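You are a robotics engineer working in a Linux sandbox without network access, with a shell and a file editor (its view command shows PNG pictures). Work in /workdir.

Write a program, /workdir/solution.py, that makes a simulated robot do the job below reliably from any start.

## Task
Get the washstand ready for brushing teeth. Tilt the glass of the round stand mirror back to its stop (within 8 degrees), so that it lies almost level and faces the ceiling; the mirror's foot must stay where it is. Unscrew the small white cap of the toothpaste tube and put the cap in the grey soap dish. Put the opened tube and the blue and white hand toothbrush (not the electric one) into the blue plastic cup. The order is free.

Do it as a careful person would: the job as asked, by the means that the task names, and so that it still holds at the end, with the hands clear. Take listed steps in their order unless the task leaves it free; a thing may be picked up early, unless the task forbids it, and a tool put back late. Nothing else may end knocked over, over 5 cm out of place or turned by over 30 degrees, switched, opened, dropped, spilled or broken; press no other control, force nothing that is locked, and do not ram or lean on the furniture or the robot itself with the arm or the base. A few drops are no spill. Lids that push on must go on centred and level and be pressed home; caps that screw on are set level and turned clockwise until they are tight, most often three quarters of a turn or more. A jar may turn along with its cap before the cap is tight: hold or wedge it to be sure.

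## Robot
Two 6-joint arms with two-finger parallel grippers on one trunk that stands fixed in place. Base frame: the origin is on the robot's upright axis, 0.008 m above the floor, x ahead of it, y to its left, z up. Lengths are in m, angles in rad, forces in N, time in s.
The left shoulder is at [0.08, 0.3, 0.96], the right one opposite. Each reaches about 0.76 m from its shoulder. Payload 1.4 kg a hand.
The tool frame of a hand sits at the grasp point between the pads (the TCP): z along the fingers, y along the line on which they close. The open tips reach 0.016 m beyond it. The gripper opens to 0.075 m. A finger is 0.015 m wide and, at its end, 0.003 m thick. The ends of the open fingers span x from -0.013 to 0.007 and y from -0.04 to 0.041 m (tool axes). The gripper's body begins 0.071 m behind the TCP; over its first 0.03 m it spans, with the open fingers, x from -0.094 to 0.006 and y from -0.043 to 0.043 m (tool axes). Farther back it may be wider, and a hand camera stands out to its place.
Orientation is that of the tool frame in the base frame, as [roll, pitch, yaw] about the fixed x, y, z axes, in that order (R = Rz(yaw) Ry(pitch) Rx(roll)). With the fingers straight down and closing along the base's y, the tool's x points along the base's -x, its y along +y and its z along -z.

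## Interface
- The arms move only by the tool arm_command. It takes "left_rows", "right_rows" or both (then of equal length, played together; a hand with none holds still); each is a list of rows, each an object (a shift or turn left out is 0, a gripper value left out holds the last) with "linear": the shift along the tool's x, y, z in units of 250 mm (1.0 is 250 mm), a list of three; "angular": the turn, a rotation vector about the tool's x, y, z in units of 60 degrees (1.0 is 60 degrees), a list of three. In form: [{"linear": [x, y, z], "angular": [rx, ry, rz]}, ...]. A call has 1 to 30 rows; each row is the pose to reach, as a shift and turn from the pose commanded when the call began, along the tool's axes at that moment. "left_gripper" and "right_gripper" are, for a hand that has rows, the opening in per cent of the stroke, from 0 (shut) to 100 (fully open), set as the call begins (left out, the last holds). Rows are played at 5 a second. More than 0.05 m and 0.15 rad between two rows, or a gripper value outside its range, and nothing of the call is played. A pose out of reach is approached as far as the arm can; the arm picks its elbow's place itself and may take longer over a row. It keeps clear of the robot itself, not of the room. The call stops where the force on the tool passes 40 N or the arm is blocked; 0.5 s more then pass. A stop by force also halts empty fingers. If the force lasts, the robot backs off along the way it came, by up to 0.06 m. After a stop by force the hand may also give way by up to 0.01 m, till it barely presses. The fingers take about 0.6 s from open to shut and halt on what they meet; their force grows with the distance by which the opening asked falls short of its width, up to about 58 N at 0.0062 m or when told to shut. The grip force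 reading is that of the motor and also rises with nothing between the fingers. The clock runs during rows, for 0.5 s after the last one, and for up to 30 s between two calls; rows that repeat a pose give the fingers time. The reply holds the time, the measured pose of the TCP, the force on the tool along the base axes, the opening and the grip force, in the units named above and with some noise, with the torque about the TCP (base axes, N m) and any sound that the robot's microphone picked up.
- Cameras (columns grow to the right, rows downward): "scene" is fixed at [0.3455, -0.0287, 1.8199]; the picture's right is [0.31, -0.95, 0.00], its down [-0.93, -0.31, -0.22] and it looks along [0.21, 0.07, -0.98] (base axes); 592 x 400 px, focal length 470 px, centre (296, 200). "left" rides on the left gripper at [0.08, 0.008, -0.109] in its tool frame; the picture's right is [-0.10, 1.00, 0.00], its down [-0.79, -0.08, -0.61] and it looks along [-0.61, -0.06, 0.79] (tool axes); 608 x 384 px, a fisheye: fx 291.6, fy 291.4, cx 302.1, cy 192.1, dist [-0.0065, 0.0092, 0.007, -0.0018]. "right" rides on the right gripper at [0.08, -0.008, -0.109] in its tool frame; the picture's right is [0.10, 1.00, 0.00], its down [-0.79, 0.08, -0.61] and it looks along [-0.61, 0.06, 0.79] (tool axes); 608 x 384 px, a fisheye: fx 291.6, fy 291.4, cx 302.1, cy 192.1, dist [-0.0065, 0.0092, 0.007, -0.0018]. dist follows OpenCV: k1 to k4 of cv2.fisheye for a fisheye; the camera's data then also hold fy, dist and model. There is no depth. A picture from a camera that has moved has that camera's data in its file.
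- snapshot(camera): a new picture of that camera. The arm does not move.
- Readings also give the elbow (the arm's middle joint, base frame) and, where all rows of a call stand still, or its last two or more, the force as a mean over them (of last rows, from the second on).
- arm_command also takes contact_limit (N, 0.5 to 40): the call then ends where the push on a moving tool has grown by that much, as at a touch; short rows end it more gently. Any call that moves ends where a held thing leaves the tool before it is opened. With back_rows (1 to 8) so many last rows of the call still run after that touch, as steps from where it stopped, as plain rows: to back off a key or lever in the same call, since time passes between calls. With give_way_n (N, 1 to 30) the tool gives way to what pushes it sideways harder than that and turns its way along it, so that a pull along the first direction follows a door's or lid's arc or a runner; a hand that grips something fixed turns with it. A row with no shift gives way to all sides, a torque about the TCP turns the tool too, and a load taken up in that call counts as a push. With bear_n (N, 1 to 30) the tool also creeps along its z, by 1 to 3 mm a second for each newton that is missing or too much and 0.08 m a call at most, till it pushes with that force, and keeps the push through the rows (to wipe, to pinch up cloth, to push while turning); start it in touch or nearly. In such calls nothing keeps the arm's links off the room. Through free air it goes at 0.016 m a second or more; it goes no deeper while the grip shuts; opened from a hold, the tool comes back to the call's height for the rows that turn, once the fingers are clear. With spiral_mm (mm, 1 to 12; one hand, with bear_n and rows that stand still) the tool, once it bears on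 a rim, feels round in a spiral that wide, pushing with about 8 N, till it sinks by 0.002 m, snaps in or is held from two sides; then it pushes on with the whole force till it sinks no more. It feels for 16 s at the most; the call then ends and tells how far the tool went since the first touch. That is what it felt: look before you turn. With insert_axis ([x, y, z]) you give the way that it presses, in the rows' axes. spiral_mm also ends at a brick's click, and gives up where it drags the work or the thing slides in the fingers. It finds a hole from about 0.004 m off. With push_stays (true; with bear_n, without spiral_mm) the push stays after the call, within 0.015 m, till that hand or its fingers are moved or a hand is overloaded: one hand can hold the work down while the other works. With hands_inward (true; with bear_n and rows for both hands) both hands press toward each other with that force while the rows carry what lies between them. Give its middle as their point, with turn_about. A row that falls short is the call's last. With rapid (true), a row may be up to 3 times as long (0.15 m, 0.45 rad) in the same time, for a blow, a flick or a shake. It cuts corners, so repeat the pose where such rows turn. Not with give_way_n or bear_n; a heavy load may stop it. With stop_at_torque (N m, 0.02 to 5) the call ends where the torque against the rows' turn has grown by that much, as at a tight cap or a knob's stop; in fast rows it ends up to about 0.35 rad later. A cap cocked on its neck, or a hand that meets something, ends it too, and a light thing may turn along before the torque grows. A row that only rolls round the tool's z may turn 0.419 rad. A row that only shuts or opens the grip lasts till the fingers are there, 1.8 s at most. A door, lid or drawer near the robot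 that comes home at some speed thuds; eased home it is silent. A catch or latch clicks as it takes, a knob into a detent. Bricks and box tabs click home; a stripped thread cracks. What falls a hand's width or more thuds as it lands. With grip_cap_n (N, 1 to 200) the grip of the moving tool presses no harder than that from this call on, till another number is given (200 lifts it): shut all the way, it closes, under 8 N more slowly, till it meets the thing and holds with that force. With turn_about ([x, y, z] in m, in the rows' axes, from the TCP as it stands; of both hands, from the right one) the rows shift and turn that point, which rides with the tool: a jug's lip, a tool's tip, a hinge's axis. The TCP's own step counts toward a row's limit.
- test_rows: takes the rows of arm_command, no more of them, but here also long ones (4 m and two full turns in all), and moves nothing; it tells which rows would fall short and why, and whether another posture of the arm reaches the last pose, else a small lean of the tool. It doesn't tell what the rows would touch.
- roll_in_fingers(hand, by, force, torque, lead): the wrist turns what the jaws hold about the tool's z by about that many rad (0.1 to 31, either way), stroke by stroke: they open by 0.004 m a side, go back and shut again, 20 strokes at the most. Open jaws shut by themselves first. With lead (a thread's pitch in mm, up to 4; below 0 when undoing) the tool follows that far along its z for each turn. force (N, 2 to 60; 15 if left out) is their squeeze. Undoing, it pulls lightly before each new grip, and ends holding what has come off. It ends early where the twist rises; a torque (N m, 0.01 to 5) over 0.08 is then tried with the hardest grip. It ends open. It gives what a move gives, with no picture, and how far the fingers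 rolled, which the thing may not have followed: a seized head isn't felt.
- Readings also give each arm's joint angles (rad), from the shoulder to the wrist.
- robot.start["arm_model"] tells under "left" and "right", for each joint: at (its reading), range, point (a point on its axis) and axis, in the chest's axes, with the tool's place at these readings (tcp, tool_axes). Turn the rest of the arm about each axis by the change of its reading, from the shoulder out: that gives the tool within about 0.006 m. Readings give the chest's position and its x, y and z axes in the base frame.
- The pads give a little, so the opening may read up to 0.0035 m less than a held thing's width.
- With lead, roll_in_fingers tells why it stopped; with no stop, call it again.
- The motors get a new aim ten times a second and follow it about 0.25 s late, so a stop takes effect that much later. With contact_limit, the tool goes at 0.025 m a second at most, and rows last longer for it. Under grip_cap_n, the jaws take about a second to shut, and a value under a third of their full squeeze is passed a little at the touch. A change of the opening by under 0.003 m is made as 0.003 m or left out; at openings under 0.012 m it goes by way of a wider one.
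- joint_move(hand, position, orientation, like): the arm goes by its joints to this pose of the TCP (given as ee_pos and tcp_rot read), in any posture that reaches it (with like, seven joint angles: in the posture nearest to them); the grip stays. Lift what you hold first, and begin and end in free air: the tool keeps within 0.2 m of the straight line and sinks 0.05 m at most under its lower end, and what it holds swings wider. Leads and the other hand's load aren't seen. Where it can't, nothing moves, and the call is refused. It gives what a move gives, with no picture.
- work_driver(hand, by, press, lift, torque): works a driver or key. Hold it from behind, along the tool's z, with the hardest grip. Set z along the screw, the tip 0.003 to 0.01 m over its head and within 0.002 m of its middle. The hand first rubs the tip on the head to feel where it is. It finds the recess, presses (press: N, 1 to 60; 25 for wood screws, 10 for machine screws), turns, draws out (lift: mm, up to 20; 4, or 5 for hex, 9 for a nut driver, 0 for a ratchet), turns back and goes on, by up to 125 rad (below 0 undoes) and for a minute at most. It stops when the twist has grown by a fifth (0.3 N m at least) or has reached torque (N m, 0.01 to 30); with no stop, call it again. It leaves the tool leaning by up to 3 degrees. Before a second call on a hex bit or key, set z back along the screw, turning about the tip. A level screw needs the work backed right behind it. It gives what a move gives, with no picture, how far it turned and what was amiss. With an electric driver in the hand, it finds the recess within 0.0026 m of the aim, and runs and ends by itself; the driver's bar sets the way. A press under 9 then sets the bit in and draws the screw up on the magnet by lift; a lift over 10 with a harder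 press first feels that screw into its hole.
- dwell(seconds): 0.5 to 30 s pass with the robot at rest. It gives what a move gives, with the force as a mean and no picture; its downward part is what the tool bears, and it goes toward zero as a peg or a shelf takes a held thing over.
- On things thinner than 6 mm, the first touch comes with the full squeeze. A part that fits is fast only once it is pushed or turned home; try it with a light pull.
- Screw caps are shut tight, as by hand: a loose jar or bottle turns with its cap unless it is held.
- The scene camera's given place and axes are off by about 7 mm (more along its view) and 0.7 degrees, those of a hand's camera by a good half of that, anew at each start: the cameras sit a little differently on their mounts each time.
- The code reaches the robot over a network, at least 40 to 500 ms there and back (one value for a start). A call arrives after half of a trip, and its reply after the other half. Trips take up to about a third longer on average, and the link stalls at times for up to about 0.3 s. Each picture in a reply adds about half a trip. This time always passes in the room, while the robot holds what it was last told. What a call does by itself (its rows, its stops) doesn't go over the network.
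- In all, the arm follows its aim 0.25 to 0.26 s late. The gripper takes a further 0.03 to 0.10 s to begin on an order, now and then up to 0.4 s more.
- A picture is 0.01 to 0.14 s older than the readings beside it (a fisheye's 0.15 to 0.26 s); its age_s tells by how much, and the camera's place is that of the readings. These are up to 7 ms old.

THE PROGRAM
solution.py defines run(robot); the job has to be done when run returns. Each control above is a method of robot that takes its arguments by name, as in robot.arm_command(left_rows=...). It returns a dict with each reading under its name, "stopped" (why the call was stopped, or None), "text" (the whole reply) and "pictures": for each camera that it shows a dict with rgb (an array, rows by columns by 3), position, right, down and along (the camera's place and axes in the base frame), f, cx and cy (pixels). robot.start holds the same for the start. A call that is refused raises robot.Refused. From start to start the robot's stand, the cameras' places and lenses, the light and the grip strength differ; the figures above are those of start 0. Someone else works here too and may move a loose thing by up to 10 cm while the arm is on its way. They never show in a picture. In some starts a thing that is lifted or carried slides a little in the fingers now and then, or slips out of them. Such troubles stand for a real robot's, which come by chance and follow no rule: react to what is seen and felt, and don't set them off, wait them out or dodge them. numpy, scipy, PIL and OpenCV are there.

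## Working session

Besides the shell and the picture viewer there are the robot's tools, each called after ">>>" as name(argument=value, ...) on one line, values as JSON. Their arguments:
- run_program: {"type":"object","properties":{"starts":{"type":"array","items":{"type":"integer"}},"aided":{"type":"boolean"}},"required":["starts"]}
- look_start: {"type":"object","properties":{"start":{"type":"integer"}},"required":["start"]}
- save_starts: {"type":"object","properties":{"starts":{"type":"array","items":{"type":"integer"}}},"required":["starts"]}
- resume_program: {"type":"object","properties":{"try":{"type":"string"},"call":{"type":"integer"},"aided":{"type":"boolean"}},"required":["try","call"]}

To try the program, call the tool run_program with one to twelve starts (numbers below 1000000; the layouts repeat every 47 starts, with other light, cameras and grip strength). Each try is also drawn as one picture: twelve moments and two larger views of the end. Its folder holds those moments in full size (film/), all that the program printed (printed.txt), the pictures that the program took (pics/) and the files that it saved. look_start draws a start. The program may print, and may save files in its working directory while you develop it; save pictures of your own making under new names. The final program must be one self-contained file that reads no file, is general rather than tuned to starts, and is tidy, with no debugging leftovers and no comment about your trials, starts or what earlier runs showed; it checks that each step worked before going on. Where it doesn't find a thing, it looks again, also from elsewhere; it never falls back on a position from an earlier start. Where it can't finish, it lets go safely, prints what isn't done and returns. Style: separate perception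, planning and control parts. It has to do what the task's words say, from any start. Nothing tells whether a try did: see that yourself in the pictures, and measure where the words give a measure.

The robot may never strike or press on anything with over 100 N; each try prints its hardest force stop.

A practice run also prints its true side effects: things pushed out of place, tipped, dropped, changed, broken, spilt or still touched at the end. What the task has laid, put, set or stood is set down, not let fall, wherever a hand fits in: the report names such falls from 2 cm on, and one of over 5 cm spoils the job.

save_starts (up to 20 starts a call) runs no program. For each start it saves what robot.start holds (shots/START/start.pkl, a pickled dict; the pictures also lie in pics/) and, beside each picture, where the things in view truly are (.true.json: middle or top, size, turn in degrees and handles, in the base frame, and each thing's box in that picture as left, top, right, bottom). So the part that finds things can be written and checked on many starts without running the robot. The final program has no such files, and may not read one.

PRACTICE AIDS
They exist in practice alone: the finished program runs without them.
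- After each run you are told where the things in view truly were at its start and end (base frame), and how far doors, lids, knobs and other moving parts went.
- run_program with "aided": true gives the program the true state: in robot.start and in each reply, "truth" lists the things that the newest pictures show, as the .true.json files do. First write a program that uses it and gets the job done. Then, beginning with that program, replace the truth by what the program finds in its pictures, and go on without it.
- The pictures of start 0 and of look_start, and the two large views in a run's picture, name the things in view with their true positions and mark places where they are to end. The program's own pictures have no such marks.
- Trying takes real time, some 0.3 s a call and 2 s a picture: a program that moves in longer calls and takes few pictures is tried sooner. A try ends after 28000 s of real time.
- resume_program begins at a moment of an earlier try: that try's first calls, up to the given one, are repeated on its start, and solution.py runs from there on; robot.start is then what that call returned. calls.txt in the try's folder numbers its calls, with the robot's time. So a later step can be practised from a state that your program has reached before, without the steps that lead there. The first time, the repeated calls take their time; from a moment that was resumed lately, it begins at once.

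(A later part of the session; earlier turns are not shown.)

```bash
cd /workdir && cat src/0*.py src/10_geometry.py src/15_things.py
```

```text
"""Gets a washstand ready for brushing teeth with a two-armed robot.

The file has five parts: geometry, perception, planning, control and the job itself.
Poses are 4x4 matrices in the base frame; lengths are in m, angles in rad, forces in N.
"""
import collections
import contextlib
import functools

import cv2
import numpy as np
from scipy.spatial.transform import Rotation


class StepFailed(Exception):
    """A step did not have the effect that it was meant to have."""


# ======================================================================================
# Geometry: poses and the arms' kinematics
# ======================================================================================

EX, EY, EZ = np.eye(3)
DEG = np.pi / 180
HANDS = ("left", "right")
SIDE = {"left": 1, "right": -1}
OTHER = {"left": "right", "right": "left"}


def unit(v):
    v = np.asarray(v, float)
    return v / (np.linalg.norm(v, axis=-1, keepdims=True) + 1e-12)


def make_pose(rot, pos):
    rot, pos = np.asarray(rot, float), np.asarray(pos, float)
    pose = np.zeros(np.broadcast_shapes(rot.shape[:-2], pos.shape[:-1]) + (4, 4))
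    pose[..., :3, :3], pose[..., :3, 3], pose[..., 3, 3] = rot, pos, 1
    return pose


def shift(vector):
    return make_pose(np.eye(3), vector)


def turn(axis, angle=1.0):
    rotvec = np.asarray(axis, float) * np.asarray(angle, float)[..., None]
    rot = Rotation.from_rotvec(rotvec.reshape(-1, 3)).as_matrix()
    return make_pose(rot.reshape(rotvec.shape[:-1] + (3, 3)), np.zeros(3))


def nudge(six, about=(0, 0, 0)):
    """The motion that turns by six[3:] about a point and shifts by six[:3]."""
    about = np.asarray(about, float)
    return shift(about + six[:3]) @ turn(six[3:]) @ shift(-about)


def inverse(pose):
    return np.linalg.inv(pose)


def place(pose):
    return pose[..., :3, 3]


def axis(pose, i):
    return pose[..., :3, i]


def apply(pose, points):
    """Points (n, 3) moved by one pose, or by each of many."""
    return np.atleast_2d(points) @ np.swapaxes(pose[..., :3, :3], -1, -2) + pose[..., None, :3, 3]


def difference(a, b):
    """Shift and rotation vector, in base axes, that take pose b to pose a."""
    return np.r_[place(a) - place(b), Rotation.from_matrix(a[:3, :3] @ b[:3, :3].T).as_rotvec()]


def aimed(z, y, pos=(0, 0, 0)):
    """The pose with this z axis whose y axis is nearest to y."""
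    z, y = np.broadcast_arrays(unit(z), y)
    x = unit(np.cross(y, z))
    return make_pose(np.stack([x, np.cross(z, x), z], -1), pos)


def heading(angle):
    angle = np.asarray(angle, float)
    return np.stack([np.cos(angle), np.sin(angle), 0 * angle], -1)


def standing(foot, along, yaw):
    """The pose at the foot whose x axis points along and whose y axis is nearest to that yaw."""
    return aimed(along, heading(yaw), foot) @ turn(EY, -np.pi / 2)


def bearing(vector):
    return np.arctan2(vector[..., 1], vector[..., 0])


def skew(v):
    return np.cross(np.eye(3), np.asarray(v)[..., None, :])


def grid(*values):
    """All combinations of the values, as one flat array for each argument."""
    return [g.ravel() for g in np.meshgrid(*values, indexing="ij")]


ARM_ROOT = {hand: np.array([0.06, 0.3 * SIDE[hand], 0.96]) for hand in HANDS}
SHOULDER_OUT, UPPER_ARM, WRIST_LINK, HAND_LENGTH, FINGER_OFFSET = 0.02, 0.264, 0.0741, 0.1662, 0.044
FOREARM, FOREARM_BEND = np.hypot(0.245, 0.06), np.arctan2(0.06, 0.245)
JOINT_LOW = np.array([-1.6, -0.8, 0.55, -1.35, 0.25, -2.0])
JOINT_HIGH = np.array([1.6, 1.9, 2.8, 1.52, 2.89, 2.0])


def arm_chain(hand, q):
    """The tool's pose and the places of elbow, fourth joint and fifth motor at the joint angles q.

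    Both arms count their joints like the right one here.
    """
    q = np.asarray(q, float)
    out, across = heading(q[..., 0]), heading(q[..., 0] + np.pi / 2)
    q2, q3, q4, q5, q6 = (q[..., i, None] for i in range(1, 6))
    shoulder = ARM_ROOT[hand] + SHOULDER_OUT * out
    elbow = shoulder + UPPER_ARM * (np.sin(q2) * out + np.cos(q2) * EZ)
    lean = q2 + q3 - FOREARM_BEND
    fourth = elbow + FOREARM * (np.sin(lean) * out + np.cos(lean) * EZ)
    pitch = q2 + q3 + q4 - np.pi / 2
    ahead, up = np.cos(pitch) * out - np.sin(pitch) * EZ, np.sin(pitch) * out + np.cos(pitch) * EZ
    wrist = fourth + WRIST_LINK * ahead
    z = np.sin(q5) * ahead + np.cos(q5) * across
    x = -np.cos(q6) * up - np.sin(q6) * np.cross(z, up)
    tool = make_pose(np.stack([x, np.cross(z, x), z], -1), wrist + HAND_LENGTH * z + FINGER_OFFSET * x)
    return tool, elbow, fourth, wrist + 0.05 * up


def arm_angles(hand, tool):
    """Joint angles for a tool pose, and how far the arm could still stretch (below 0: too far)."""
    x, z = axis(tool, 0), axis(tool, 2)
    wrist = place(tool) - HAND_LENGTH * z - FINGER_OFFSET * x - ARM_ROOT[hand]
    q1 = bearing(wrist)
    out, across = heading(q1), heading(q1 + np.pi / 2)
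    pitch = np.arctan2(-z[..., 2], (z * out).sum(-1))
    q5 = np.arccos(np.clip((z * across).sum(-1), -1, 1))
    up = np.sin(pitch)[..., None] * out + np.cos(pitch)[..., None] * EZ
    q6 = np.arctan2(-(x * np.cross(z, up)).sum(-1), -(x * up).sum(-1))
    ahead = (wrist * out).sum(-1) - SHOULDER_OUT - WRIST_LINK * np.cos(pitch)
    above = wrist[..., 2] + WRIST_LINK * np.sin(pitch)
    span = np.hypot(ahead, above)
    at_shoulder = np.arccos(np.clip((UPPER_ARM**2 + span**2 - FOREARM**2) / (2 * UPPER_ARM * span), -1, 1))
    at_elbow = np.arccos(np.clip((UPPER_ARM**2 + FOREARM**2 - span**2) / (2 * UPPER_ARM * FOREARM), -1, 1))
    q2 = np.arctan2(ahead, above) - at_shoulder
    q3 = np.pi - at_elbow + FOREARM_BEND
    return np.stack([q1, q2, q3, pitch + np.pi / 2 - q2 - q3, q5, q6], -1), UPPER_ARM + FOREARM - span


def arm_sag(q):
    """How far gravity bends each joint beyond its reading."""
    q2, q3, q4, q5 = (q[..., i] for i in range(1, 5))
    pitch = q2 + q3 + q4 - np.pi / 2
    upper, fore = UPPER_ARM * np.sin(q2), FOREARM * np.sin(q2 + q3 - FOREARM_BEND)
    hand = (WRIST_LINK + 0.08 * np.sin(q5)) * np.cos(pitch)
    return np.stack([0 * q2, 0.024 * (upper + 0.6 * fore + 0.4 * hand), 0.014 * (fore + 0.7 * hand),
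                     0.037 * hand, 0.008 * np.cos(q5) * np.sin(pitch), 0 * q2], -1)


def maximise(score, low, high, count=2000, rounds=5, seed=0, start=None):
    """Random search in a box, narrowing round the best trials. Gives the best trial and its score."""
    rng = np.random.default_rng(seed)
    low, high = np.asarray(low, float), np.asarray(high, float)
    trials = rng.uniform(low, high, (count, len(low)))
    if start is not None:
        trials[0] = start
    scores = score(trials)
    for k in range(rounds):
        best = np.argsort(-scores)[:max(4, 32 >> k)]
        fresh = trials[rng.choice(best, max(count // 6, 200))]
        steps = rng.normal(size=fresh.shape) * (rng.random(fresh.shape) < 0.6)
        fresh = np.clip(fresh + steps * (high - low) * 0.12 * 0.6**k, low, high)
        trials, scores = np.vstack([trials[best], fresh]), np.r_[scores[best], score(fresh)]
    return trials[scores.argmax()], scores.max()


# ======================================================================================
# Geometry: the shapes of the hands and the things
# ======================================================================================
# Shapes are sets of balls, rows of (x, y, z, radius). The x axis of the tube runs from its crimp
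# to its nozzle and its y axis along the crimp; that of the cap from its open end to its top;
# that of the brush from the end of its handle to its head, with the bristles along z.
# Cup, dish and mirror have their origins on the counter; the mirror's glass tilts about y.

TUBE_SHOULDER, TUBE_LENGTH, TUBE_RADIUS, CRIMP_HALF_WIDTH = 0.144, 0.158, 0.0093, 0.0183
CAP_SEAT, CAP_LENGTH, CAP_RADIUS = 0.149, 0.017, 0.0087
BRUSH_LENGTH = 0.19
CUP_HEIGHT, CUP_FOOT_RADIUS, CUP_RIM_RADIUS, CUP_FLOOR = 0.1, 0.0273, 0.0357, 0.004
DISH_HALF, DISH_CORNER, DISH_HEIGHT, DISH_FLOOR = np.array([0.0625, 0.045]), 0.025, 0.024, 0.008
MIRROR_FOOT_RADIUS, MIRROR_PIVOT, MIRROR_RADIUS, MIRROR_STOP = 0.0555, 0.118, 0.0687, 80 * DEG
MIRROR_HALF_THICKNESS = 0.0035
STROKE, TIP_REACH, PAD_MIDDLE = 0.075, 0.016, -0.002


def tube_section(along):
    """Half width and half thickness of the tube at that distance from its crimp."""
    part = np.clip(np.asarray(along) / TUBE_SHOULDER, 0, 1)
    return CRIMP_HALF_WIDTH + (TUBE_RADIUS - CRIMP_HALF_WIDTH) * part, 0.0005 + (TUBE_RADIUS - 0.0005) * part


def tube_balls():
    along, side = grid(np.linspace(0.003, TUBE_SHOULDER - 0.005, 12), [0, -1, 1])
    width, thickness = tube_section(along)
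    body = np.c_[along, side * (width - thickness), 0 * along, thickness + 0.001]
    return np.vstack([body, [TUBE_LENGTH, 0, 0, 0.011]])


SHAPES = {"tube": tube_balls(),
          "cap": np.array([[CAP_LENGTH / 2, 0, 0, 0.011]]),
          "brush": np.array([[x, 0, 0, 0.006] for x in np.linspace(0.006, BRUSH_LENGTH - 0.006, 20)]
                            + [[0.175, 0, 0.005, 0.01]])}
MIDDLES = {"tube": TUBE_LENGTH / 2 * EX, "cap": CAP_LENGTH / 2 * EX, "brush": BRUSH_LENGTH / 2 * EX,
           "cup": CUP_HEIGHT / 2 * EZ, "dish": DISH_HEIGHT / 2 * EZ, "mirror": MIRROR_PIVOT / 2 * EZ}
FINGER = np.array([(x, r, z, r) for z, r, xs in (
    (0.014, 0.002, (0.003, -0.006)), (0.004, 0.004, (0.001, -0.008, -0.016)), (-0.008, 0.006, (-0.001, -0.014, -0.027)),
    (-0.022, 0.009, (-0.003, -0.02, -0.038)), (-0.042, 0.016, (-0.009, -0.035, -0.06))) for x in xs])
PALM = np.array([(x, y, -0.068, 0.021) for x in (-0.012, -0.046, -0.08) for y in (-0.044, -0.015, 0.015, 0.044)]
                + [(-0.044, 0, -0.095, 0.035), (-0.044, 0, -0.125, 0.035), (-0.044, 0, -0.166, 0.055),
                   (0.082, 0, -0.116, 0.028), (0.05, 0, -0.12, 0.016), (0.02, 0, -0.12, 0.016)])


def moved_balls(pose, balls):
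    centres = apply(pose, balls[:, :3])
    return np.concatenate([centres, np.broadcast_to(balls[:, 3:], centres.shape[:-1] + (1,))], -1)


def finger_balls(tool, width):
    finger = FINGER + [0, width / 2, 0, 0]
    return moved_balls(tool, np.vstack([finger, finger * [1, -1, 1, 1]]))


def limb_balls(hand, tool):
    """The forearm, the wrist, the gripper's body and its camera."""
    _, elbow, fourth, motor = arm_chain(hand, arm_angles(hand, tool)[0])
    centres = np.stack([elbow + part * (fourth - elbow) for part in np.linspace(0, 1, 6)] + [motor], -2)
    forearm = np.concatenate([centres, np.full(centres.shape[:-1] + (1,), 0.052)], -1)
    return np.concatenate([moved_balls(tool, PALM), forearm], -2)


def arm_balls(hand, tool, width):
    return np.concatenate([finger_balls(tool, width), limb_balls(hand, tool)], -2)


def gap(some, others):
    """The distance between two sets of balls."""
    a, b = some.astype(np.float32), np.swapaxes(others, -1, -2).astype(np.float32)
    square = (a[..., :3]**2).sum(-1, keepdims=True) + (b[..., :3, :]**2).sum(-2, keepdims=True)
    distance = np.sqrt(np.abs(square - 2 * a[..., :3] @ b[..., :3, :]))
    return ((distance - b[..., 3:, :]).min(-1) - a[..., 3]).min(-1)


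def sight_gap(eyes, points, balls):
    """How far each line from an eye to a point passes the nearest ball, not counting balls round the eye."""
    sight, centres = (points - eyes)[..., None, :], balls[:, :3] - eyes[..., None, :]
    part = np.clip((sight * centres).sum(-1) / (sight**2).sum(-1), 0, 1)
    gaps = np.linalg.norm(centres - part[..., None] * sight, axis=-1) - balls[:, 3]
    return np.where(np.linalg.norm(centres, axis=-1) > balls[:, 3] + 0.005, gaps, 1).min(-1, initial=1)


def dish_outline_distance(xy):
    """How far points in the dish's frame lie outside its rim, seen from above."""
    corner = np.abs(xy) - DISH_HALF + DISH_CORNER
    return np.linalg.norm(np.maximum(corner, 0), axis=-1) + np.minimum(corner.max(-1), 0) - DISH_CORNER


MAP_STEP = 0.002
MAP_XY = np.stack(np.meshgrid(np.arange(0.25, 1.1, MAP_STEP), np.arange(-0.7, 0.7, MAP_STEP), indexing="ij"), -1)


def map_points(height):
    """A level grid over all that the arms can reach or see well."""
    return np.dstack([MAP_XY, np.full(MAP_XY.shape[:2], height)])


def look_up(table, points):
    """The values that a map has under the points."""
    cells = np.rint((points[..., :2] - MAP_XY[0, 0]) / MAP_STEP).astype(int)
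    cells = np.clip(cells, 0, np.array(table.shape) - 1)
    return table[cells[..., 0], cells[..., 1]]


class Washstand:
    """What is known of the counter and the things on it.

    Two maps tell how far each place is inside the counter's edge and from anything that lay there at first.
    A thing has a pose only while it rests at a known place; fallen tells where things left a hand.
    """

    def __init__(self, counter, edge_distances, free_distances):
        self.counter, self.edge_distances, self.free_distances = counter, edge_distances, free_distances
        self.poses, self.fallen = {}, {}
        self.mirror_tilt, self.capped = 0.0, True

    def middle(self, name):
        return apply(self.poses[name], MIDDLES[name])[0]

    def over_dish(self, point):
        return "dish" in self.poses and dish_outline_distance(apply(inverse(self.poses["dish"]), point)[0, :2]) < -0.006

    def cup_holds(self, name):
        if name not in self.poses or "cup" not in self.poses:
            return False
        foot = place(self.poses[name]) - place(self.poses["cup"])
        return np.hypot(*foot[:2]) < CUP_RIM_RADIUS and foot[2] < CUP_HEIGHT / 2 and self.poses[name][2, 0] > 0.6

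    def screens(self):
        """Balls that stand for the mirror's tilted glass, which hides what is behind it."""
        if "mirror" not in self.poses:
            return np.zeros((0, 4))
        disc = np.c_[0.045 * heading(np.arange(6) * np.pi / 3) + MIRROR_PIVOT * EZ, np.full(6, 0.028)]
        return moved_balls(self.poses["mirror"], disc)

    def _distance(self, name, points):
        local = (points - place(self.poses[name])) @ self.poses[name][:3, :3]
        radius, height = np.hypot(local[..., 0], local[..., 1]), local[..., 2]
        if name == "cup":
            wall = np.interp(height, [0, CUP_HEIGHT], [CUP_FOOT_RADIUS, CUP_RIM_RADIUS]) - 0.001
            return np.hypot(radius - wall, np.maximum(height - CUP_HEIGHT, 0)) - 0.001
        if name == "dish":
            outside = dish_outline_distance(local[..., :2]) + 0.004
            return np.hypot(outside, np.maximum(height - DISH_HEIGHT + 0.004, 0)) - 0.004
        above = height - MIRROR_PIVOT - 0.01 - MIRROR_RADIUS * np.cos(self.mirror_tilt)
        return np.maximum(radius - MIRROR_RADIUS - 0.012, above)

    def clearance(self, balls, skip=()):
        """The distance of the balls from the counter and from all things but those to skip."""
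        gaps = [np.ones(balls.shape[:-2])]
        if "counter" not in skip:
            gaps.append((balls[..., 2] - balls[..., 3]).min(-1) - self.counter)
        for name in set(self.poses) - set(skip):
            if name in SHAPES:
                gaps.append(gap(balls, moved_balls(self.poses[name], SHAPES[name])))
            else:
                gaps.append((self._distance(name, balls[..., :3]) - balls[..., 3]).min(-1))
        return np.min(gaps, 0)

cat: 'src/0*.py': No such file or directory
```

```bash
cd /workdir && cat src/70_job.py
```

```text
# ======================================================================================
# The job: its steps, each of which checks its effect and can be taken up again
# ======================================================================================

# How a thing is held: the fingers' opening before, their force, and the widths that they may then have.
Grasp = collections.namedtuple("Grasp", "opening force widths")
GRASPS = {"tube": Grasp(0.045, 20, (0.012, 0.028)), "flat tube": Grasp(0.04, 25, (0.004, 0.016)),
          "brush": Grasp(0.03, 20, (0.004, 0.016)), "cap": Grasp(0.036, 20, (0.013, 0.023)),
          "tight cap": Grasp(0.038, 200, (0.013, 0.021))}
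EMPTY_WIDTH = 0.003
HELD_AT = {"tube": (0.12, 0.125), "brush": (0.115, 0.12), "cap": (CAP_LENGTH / 2, CAP_LENGTH / 2)}
TWIST, MOST_STROKES, TEST_PULL = 2.2, 12, 0.012
ATTEMPTS = 6


def displacement(name, one, other):
    """How far any part of a thing that can be carried is apart in two poses."""
    points = SHAPES[name][:, :3]
    return np.linalg.norm(apply(one, points) - apply(other, points), axis=1).max()


class Job:
    def __init__(self, robot):
        self.driver = Driver(robot)
        self.calibration, self.arms = self.driver.calibration, self.driver.arms
        self.washstand = self.finder = self.planner = None
        self.doubted = set()

    # ---------------------------------------------------------------------------- moving

    def go(self, hand, goal):
        if np.abs(self.arms[hand].goal - goal).max() > 0.002:
            self.driver.follow({hand: self.planner.route(hand, goal)}, Driver.CARRY if self.arms[hand].load else Driver.FAST)
        self.check_loads()

    def swing_both(self, goals):
        self.driver.follow({hand: joint_path(hand, self.arms[hand].goal, goals[hand]) for hand in HANDS}, Driver.FAST)

    def enter(self, hand, way_out, goal):
        """Goes straight into a tight spot, correcting its course shortly before and at the goal."""
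        self.arms[hand].way_out = way_out
        self.driver.straight(hand, way_out)
        for pose, tolerance in ((shift(0.012 * unit(place(way_out) - place(goal))) @ goal, 0.0015), (goal, 0.0015)):
            self.driver.straight(hand, pose)
            self.driver.settle(hand, tolerance)

    def leave(self, hand):
        arm = self.arms[hand]
        if arm.way_out is not None:
            way_out, arm.way_out = arm.way_out, None
            self.driver.straight(hand, way_out)

    def grip(self, hand, kind):
        low, high = GRASPS[kind].widths
        if not low < self.driver.grip(hand, GRASPS[kind].force) < high:
            raise StepFailed(f"the {hand} hand did not get hold of the {kind}")

    def release(self, hand):
        arm = self.arms[hand]
        if arm.load:
            self.washstand.poses[arm.load], arm.load = arm.tool @ arm.hold, None
        self.driver.open(hand, arm.width + RELEASE)

    def check_loads(self):
        lost = [arm for arm in self.arms.values() if arm.load and arm.width < EMPTY_WIDTH]
        names = [arm.load for arm in lost]
        for arm in lost:
            self.washstand.fallen[arm.load], arm.load = apply(arm.tool @ arm.hold, MIDDLES[arm.load])[0], None
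        if lost:
            raise StepFailed(f"slipped out of the fingers: {', '.join(names)}")

    def recover(self):
        """Gets both hands out of tight spots, and the empty ones out of the way."""
        with contextlib.suppress(StepFailed):
            self.driver.wait(2.0)
            self.check_loads()
        for arm in sorted(self.arms.values(), key=lambda arm: arm.load is not None):
            with contextlib.suppress(StepFailed):
                if arm.load is None and arm.width < 0.025:
                    self.release(arm.hand)
                self.leave(arm.hand)
        for hand in HANDS + HANDS:
            with contextlib.suppress(StepFailed):
                if self.arms[hand].load is None:
                    self.go(hand, REST[hand])

    # --------------------------------------------------------------------------- looking

    def look(self, hand):
        """Pictures from all cameras, that of this hand first."""
        views = [self.driver.look(camera) for camera in (hand, OTHER[hand], "scene")]
        self.check_loads()
        return views

    def watch(self, hand, points, other_tools=(), shunned=None):
        """Points the hand's camera at the points, if the hand is free and can get there."""
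        if self.arms[hand].load is None:
            try:
                goal = self.planner.lookout(hand, np.atleast_2d(points), other_tools, shunned)
            except StepFailed:
                goal = REST[hand]
            self.go(hand, goal)

    def survey(self):
        """Looks over the counter from many sides, to calibrate the robot and to find the things."""
        self.driver.follow({hand: straight_path(self.arms[hand].goal, RAISED[hand]) for hand in HANDS}, Driver.CARRY)
        self.swing_both(REST)
        scene, views = self.driver.look("scene"), []
        for poses in zip(*(SURVEY[hand] for hand in HANDS)):
            self.swing_both(dict(zip(HANDS, poses)))
            views += [self.driver.look(hand) for hand in HANDS]
        self.swing_both(REST)
        unused = [view for view in views if not self.calibration.add_view(scene, view)]
        for view in unused:
            self.calibration.add_view(scene, view)
        for hand in HANDS:
            if self.calibration.view_count(hand) < 4:
                raise StepFailed(f"the {hand} arm could not be calibrated")
            self.calibration.add_fingertips([view for view in views if view.camera == hand])
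        for view in [scene] + views:
            self.calibration.locate(view)
        self.washstand = map_counter(scene, self.calibration.counter)
        self.finder, self.planner = Finder(self.washstand, scene), Planner(self.calibration, self.arms, self.washstand)
        for name in PATCHES:
            self.finder.on_counter(name, [scene] + views)

    def sight(self, name, views):
        """Updates a resting thing's pose from the pictures; tells whether it was seen."""
        if name == "cap":
            self.finder.on_counter("dish", views)
            return self.finder.loose_cap(views)
        if name in SHAPES and self.washstand.cup_holds(name):
            return self.finder.on_counter("cup", views) and self.finder.in_cup(name, views)
        return self.finder.on_counter(name, views)

    def search(self, name):
        """Looks for a thing where it was last and then all over the counter."""
        washstand = self.washstand
        last = washstand.middle(name) if name in washstand.poses else washstand.fallen.get(name)
        spots = ([] if last is None else [last[:2], last[:2]]) + [(0.6, y) for y in (0, -0.25, 0.25)]
        for count, spot in enumerate(spots):
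            for hand, arm in self.arms.items():
                self.watch(hand, np.r_[spot, washstand.counter + 0.03], shunned=place(arm.tool @ self.calibration.mount(hand)))
            if self.sight(name, self.look("right")):
                return
            if count > 0:
                washstand.poses.pop(name, None)
        raise StepFailed(f"the {name} was not found")

    def know(self, *names):
        for name in names:
            if name not in self.washstand.poses or name in self.doubted:
                self.search(name)
                self.doubted.discard(name)
                self.recover()

    def confirm(self, name, views):
        """Gives the small motion by which a thing's pose had to be corrected; fails if it is not there any more."""
        before, middle = self.washstand.poses[name], self.washstand.middle(name)
        if not self.sight(name, views):
            self.doubted.add(name)
            raise StepFailed(f"the {name} was not seen at its place")
        change = self.washstand.middle(name) - middle
        yaw = difference(self.washstand.poses[name], before)[5] if name in ("tube", "brush", "mirror") else 0.0
        if np.linalg.norm(change) > 0.012 or abs(yaw) > 10 * DEG:
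            raise StepFailed(f"the {name} has moved")
        return nudge(np.r_[change[:2], 0, 0, 0, yaw], middle)

    def track(self, holder, views):
        """Updates the hand's hold from the pictures; gives how far its load has slid."""
        arm = self.arms[holder]
        before = arm.hold
        if not self.finder.in_hand(arm, views):
            raise StepFailed(f"the {arm.load} was not seen in the {holder} hand")
        return displacement(arm.load, before, arm.hold)

    # -------------------------------------------------------------------------- handling

    def pick_up(self, hand, name, tool):
        arm = self.arms[hand]
        self.watch(OTHER[hand], apply(self.washstand.poses[name], np.outer([0.4, 0.8, 1.2], MIDDLES[name])), [tool, lifted(tool)])
        self.driver.open(hand, GRASPS[name].opening)
        self.go(hand, lifted(tool))
        tool = self.confirm(name, self.look(hand)) @ tool
        self.enter(hand, lifted(tool), tool)
        self.doubted.add(name)
        self.grip(hand, name)
        arm.load, arm.hold = name, centred(inverse(arm.tool) @ self.washstand.poses.pop(name))
        self.washstand.fallen.pop(name, None)
        self.leave(hand)
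        if name != "cap":
            self.finder.in_hand(arm, self.look(hand))

    def lay_down(self, hand):
        name, tool = self.arms[hand].load, self.planner.lay_on_counter(hand)
        self.go(hand, lifted(tool))
        self.enter(hand, lifted(tool), tool)
        self.release(hand)
        self.doubted.add(name)
        self.recover()

    def fetch(self, name, tilts, camera_side):
        """Gets a lying thing into the right hand. If it lies badly for that, either hand first lays it anew."""
        self.know(name)
        opening = GRASPS[name].opening
        try:
            tool = self.planner.pick("right", name, [HELD_AT[name], tilts, (camera_side, camera_side)], opening)
        except StepFailed:
            self.lay_anew(name)
            raise
        self.pick_up("right", name, tool)

    def lay_anew(self, name):
        any_grip = [(1.1 * MIDDLES[name][0], 1.3 * MIDDLES[name][0]), (-0.44, 0.9), (-1, 1)]
        for hand in ("right", "left"):
            if self.arms[hand].load is None:
                try:
                    tool = self.planner.pick(hand, name, any_grip, GRASPS[name].opening)
                except StepFailed:
                    continue
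                self.pick_up(hand, name, tool)
                self.recover()
                self.check_holding(hand, name)
                self.lay_down(hand)
                return

    def check_holding(self, hand, name):
        if self.arms[hand].load != name:
            raise StepFailed(f"the {name} is not in the {hand} hand")

    def meet(self, holder, kind, grip, ranges, twist=0.0):
        """Brings the other hand's open fingers round the holder's load; gives their grip on it."""
        taker, arm = OTHER[holder], self.arms[holder]
        self.go(taker, REST[taker])
        holding, taking = self.planner.meeting(holder, grip, ranges, GRASPS[kind].opening, twist)
        self.go(holder, holding)
        self.driver.settle(holder, 0.002)
        self.driver.open(taker, GRASPS[kind].opening)
        self.go(taker, backed_off(arm.tool @ arm.hold @ taking))
        if self.track(holder, self.look(taker)) > 0.012:
            raise StepFailed(f"the {arm.load} has slid in the {holder} hand")
        goal = arm.tool @ arm.hold @ taking
        self.enter(taker, backed_off(goal), goal)
        return taking

    def hand_over(self, giver, kind, grip, ranges):
        giving, taking = self.arms[giver], self.arms[OTHER[giver]]
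        self.meet(giver, kind, grip, ranges)
        self.grip(taking.hand, kind)
        taking.load, taking.hold, taking.way_out = giving.load, centred(inverse(taking.tool) @ giving.tool @ giving.hold), None
        giving.load, giving.way_out = None, backed_off(giving.goal)
        self.release(giver)
        self.leave(giver)
        self.finder.in_hand(taking, self.look(taking.hand))

    def free_hand(self, hand, but=None):
        if self.arms[hand].load not in (None, but):
            self.lay_down(hand)

    # ----------------------------------------------------------------------------- steps

    def tilt_mirror(self):
        washstand, arm = self.washstand, self.arms["left"]
        self.know("mirror")
        stroke = self.planner.mirror_stroke(0.002)
        self.driver.open("left", 0.02)
        self.go("left", stroke[0])
        stroke = self.confirm("mirror", self.look("left")) @ stroke
        self.driver.straight("left", stroke[0])
        try:
            self.driver.follow({"left": stroke}, Driver.CREEP)
            self.driver.settle("left", 0.003)
        finally:
            arm.way_out = shift([-0.03, 0, 0.05]) @ arm.goal
        self.leave("left")
        self.watch("left", apply(washstand.poses["mirror"], MIRROR_PIVOT * EZ))
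        if not self.finder.mirror_tilt(self.look("left")):
            raise StepFailed("the mirror's glass was not seen")
        self.go("left", REST["left"])

    def unscrew_cap(self):
        left, right = self.arms["left"], self.arms["right"]
        if left.load != "tube":
            if right.load != "tube":
                self.fetch("tube", (0, 50 * DEG), 1)
            self.hand_over("right", "flat tube", flat_grip, [(0.06, 0.07), (-0.2, 0.5), (-1, 1), (-1, 1)])
        grip = self.meet("left", "tight cap", cap_grip, [(-np.pi, np.pi)], TWIST)
        turns = turn(EX, np.linspace(0, TWIST, 200))
        for _ in range(MOST_STROKES):
            self.track("left", self.look("right"))
            stroke = left.tool @ left.hold @ turns @ grip
            self.driver.straight("right", stroke[0])
            self.driver.settle("right", 0.0015)
            self.grip("right", "tight cap")
            self.driver.follow({"right": stroke}, Driver.FAST)
            right.way_out = backed_off(stroke[-1])
            if self.cap_comes_off():
                self.washstand.capped, right.load, right.hold = False, "cap", CAP_HOLD
                self.leave("right")
                return
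            self.driver.straight("right", stroke[-1])
            self.driver.open("right", GRASPS["tight cap"].opening)
            self.driver.follow({"right": stroke[::-1]}, Driver.FAST)
            right.way_out = backed_off(stroke[0])

    def cap_comes_off(self):
        """Pulls lightly at the cap: the soft arms part only if it is free."""
        left, right = self.arms["left"], self.arms["right"]
        before = inverse(left.tool @ left.hold) @ right.tool
        self.driver.straight("right", backed_off(right.goal, TEST_PULL), Driver.CREEP)
        travel = place(inverse(left.tool @ left.hold) @ right.tool)[0] - place(before)[0]
        self.check_loads()
        return travel > 0.6 * TEST_PULL

    def put_cap_in_dish(self):
        self.free_hand("right", but="cap")
        if self.arms["right"].load is None:
            self.know("dish", "cap")
            if self.cap_is_in_dish():
                return
            self.fetch("cap", (0, 50 * DEG), 1)
        self.know("dish")
        tool = self.planner.lay_in_dish("right")
        self.go("right", lifted(tool))
        tool = self.confirm("dish", self.look("right")) @ tool
        self.enter("right", lifted(tool), tool)
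        self.release("right")
        self.doubted.add("cap")
        self.leave("right")
        self.know("cap")

    def put_in_cup(self, name):
        left, right = self.arms["left"], self.arms["right"]
        self.free_hand("right", but=name)
        self.free_hand("left", but=name)
        self.know("cup")
        tilts = self.planner.cup_tilts("right", HELD_AT[name][0])
        if left.load == name:
            self.hand_over("left", name, upright_grip, [HELD_AT[name], tilts, (-0.5, 3.5)])
        elif right.load != name:
            self.know(name)
            if self.is_in_cup(name):
                return
            self.fetch(name, tilts, -1)
        self.go("left", REST["left"])
        cup, loads = shift(place(self.washstand.poses["cup"])), self.planner.stand_in_cup("right")
        tools = cup @ loads @ inverse(right.hold)
        self.watch("left", apply(cup, np.outer([0.03, 0.1, 0.2], EZ)), [*tools, backed_off(tools[1])])
        self.go("right", tools[0])
        views = self.look("left")
        cup = self.confirm("cup", views) @ cup
        if self.track("right", views) > 0.012:
            raise StepFailed(f"the {name} has slid in the right hand")
        above, within = cup @ loads @ inverse(right.hold)
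        self.enter("right", above, within)
        self.confirm("cup", self.look("left"))
        right.way_out = backed_off(within)
        self.release("right")
        self.doubted.add(name)
        self.leave("right")
        self.go("right", REST["right"])
        if self.sight(name, self.look("left")):
            self.doubted.discard(name)

    # ------------------------------------------------------------------------- the whole

    def mirror_is_tilted(self):
        return self.washstand.mirror_tilt > MIRROR_STOP - 5 * DEG

    def cap_is_in_dish(self):
        seen = "cap" in self.washstand.poses and "cap" not in self.doubted
        return seen and self.washstand.over_dish(self.washstand.middle("cap"))

    def is_in_cup(self, name):
        return name not in self.doubted and self.washstand.cup_holds(name)

    def attempt(self, step, done):
        for _ in range(ATTEMPTS):
            if done():
                break
            try:
                step()
            except StepFailed as failure:
                print(f"Setback: {failure}")
                if self.planner:
                    self.recover()
        return done()

    def do(self):
        """Does the job and gives what is not done."""
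        if not self.attempt(self.survey, lambda: self.planner is not None):
            return ["anything: the washstand could not be surveyed"]
        goals = {
            "tilting the mirror's glass back": (self.tilt_mirror, self.mirror_is_tilted),
            "unscrewing the cap": (self.unscrew_cap, lambda: not self.washstand.capped),
            "putting the cap in the soap dish": (self.put_cap_in_dish, self.cap_is_in_dish),
            "putting the tube in the cup": (lambda: self.put_in_cup("tube"), lambda: self.is_in_cup("tube")),
            "putting the toothbrush in the cup": (lambda: self.put_in_cup("brush"), lambda: self.is_in_cup("brush")),
        }
        for step, done in goals.values():
            if step != self.put_cap_in_dish or not self.washstand.capped:
                self.attempt(step, done)
        for hand, arm in self.arms.items():
            self.attempt(lambda: self.lay_down(hand), lambda: arm.load is None)
        self.recover()
        return [what for what, (_, done) in goals.items() if not done()]


def run(robot):
    undone = Job(robot).do()
    print("Not done: " + "; ".join(undone) if undone else "The washstand is ready.")
```

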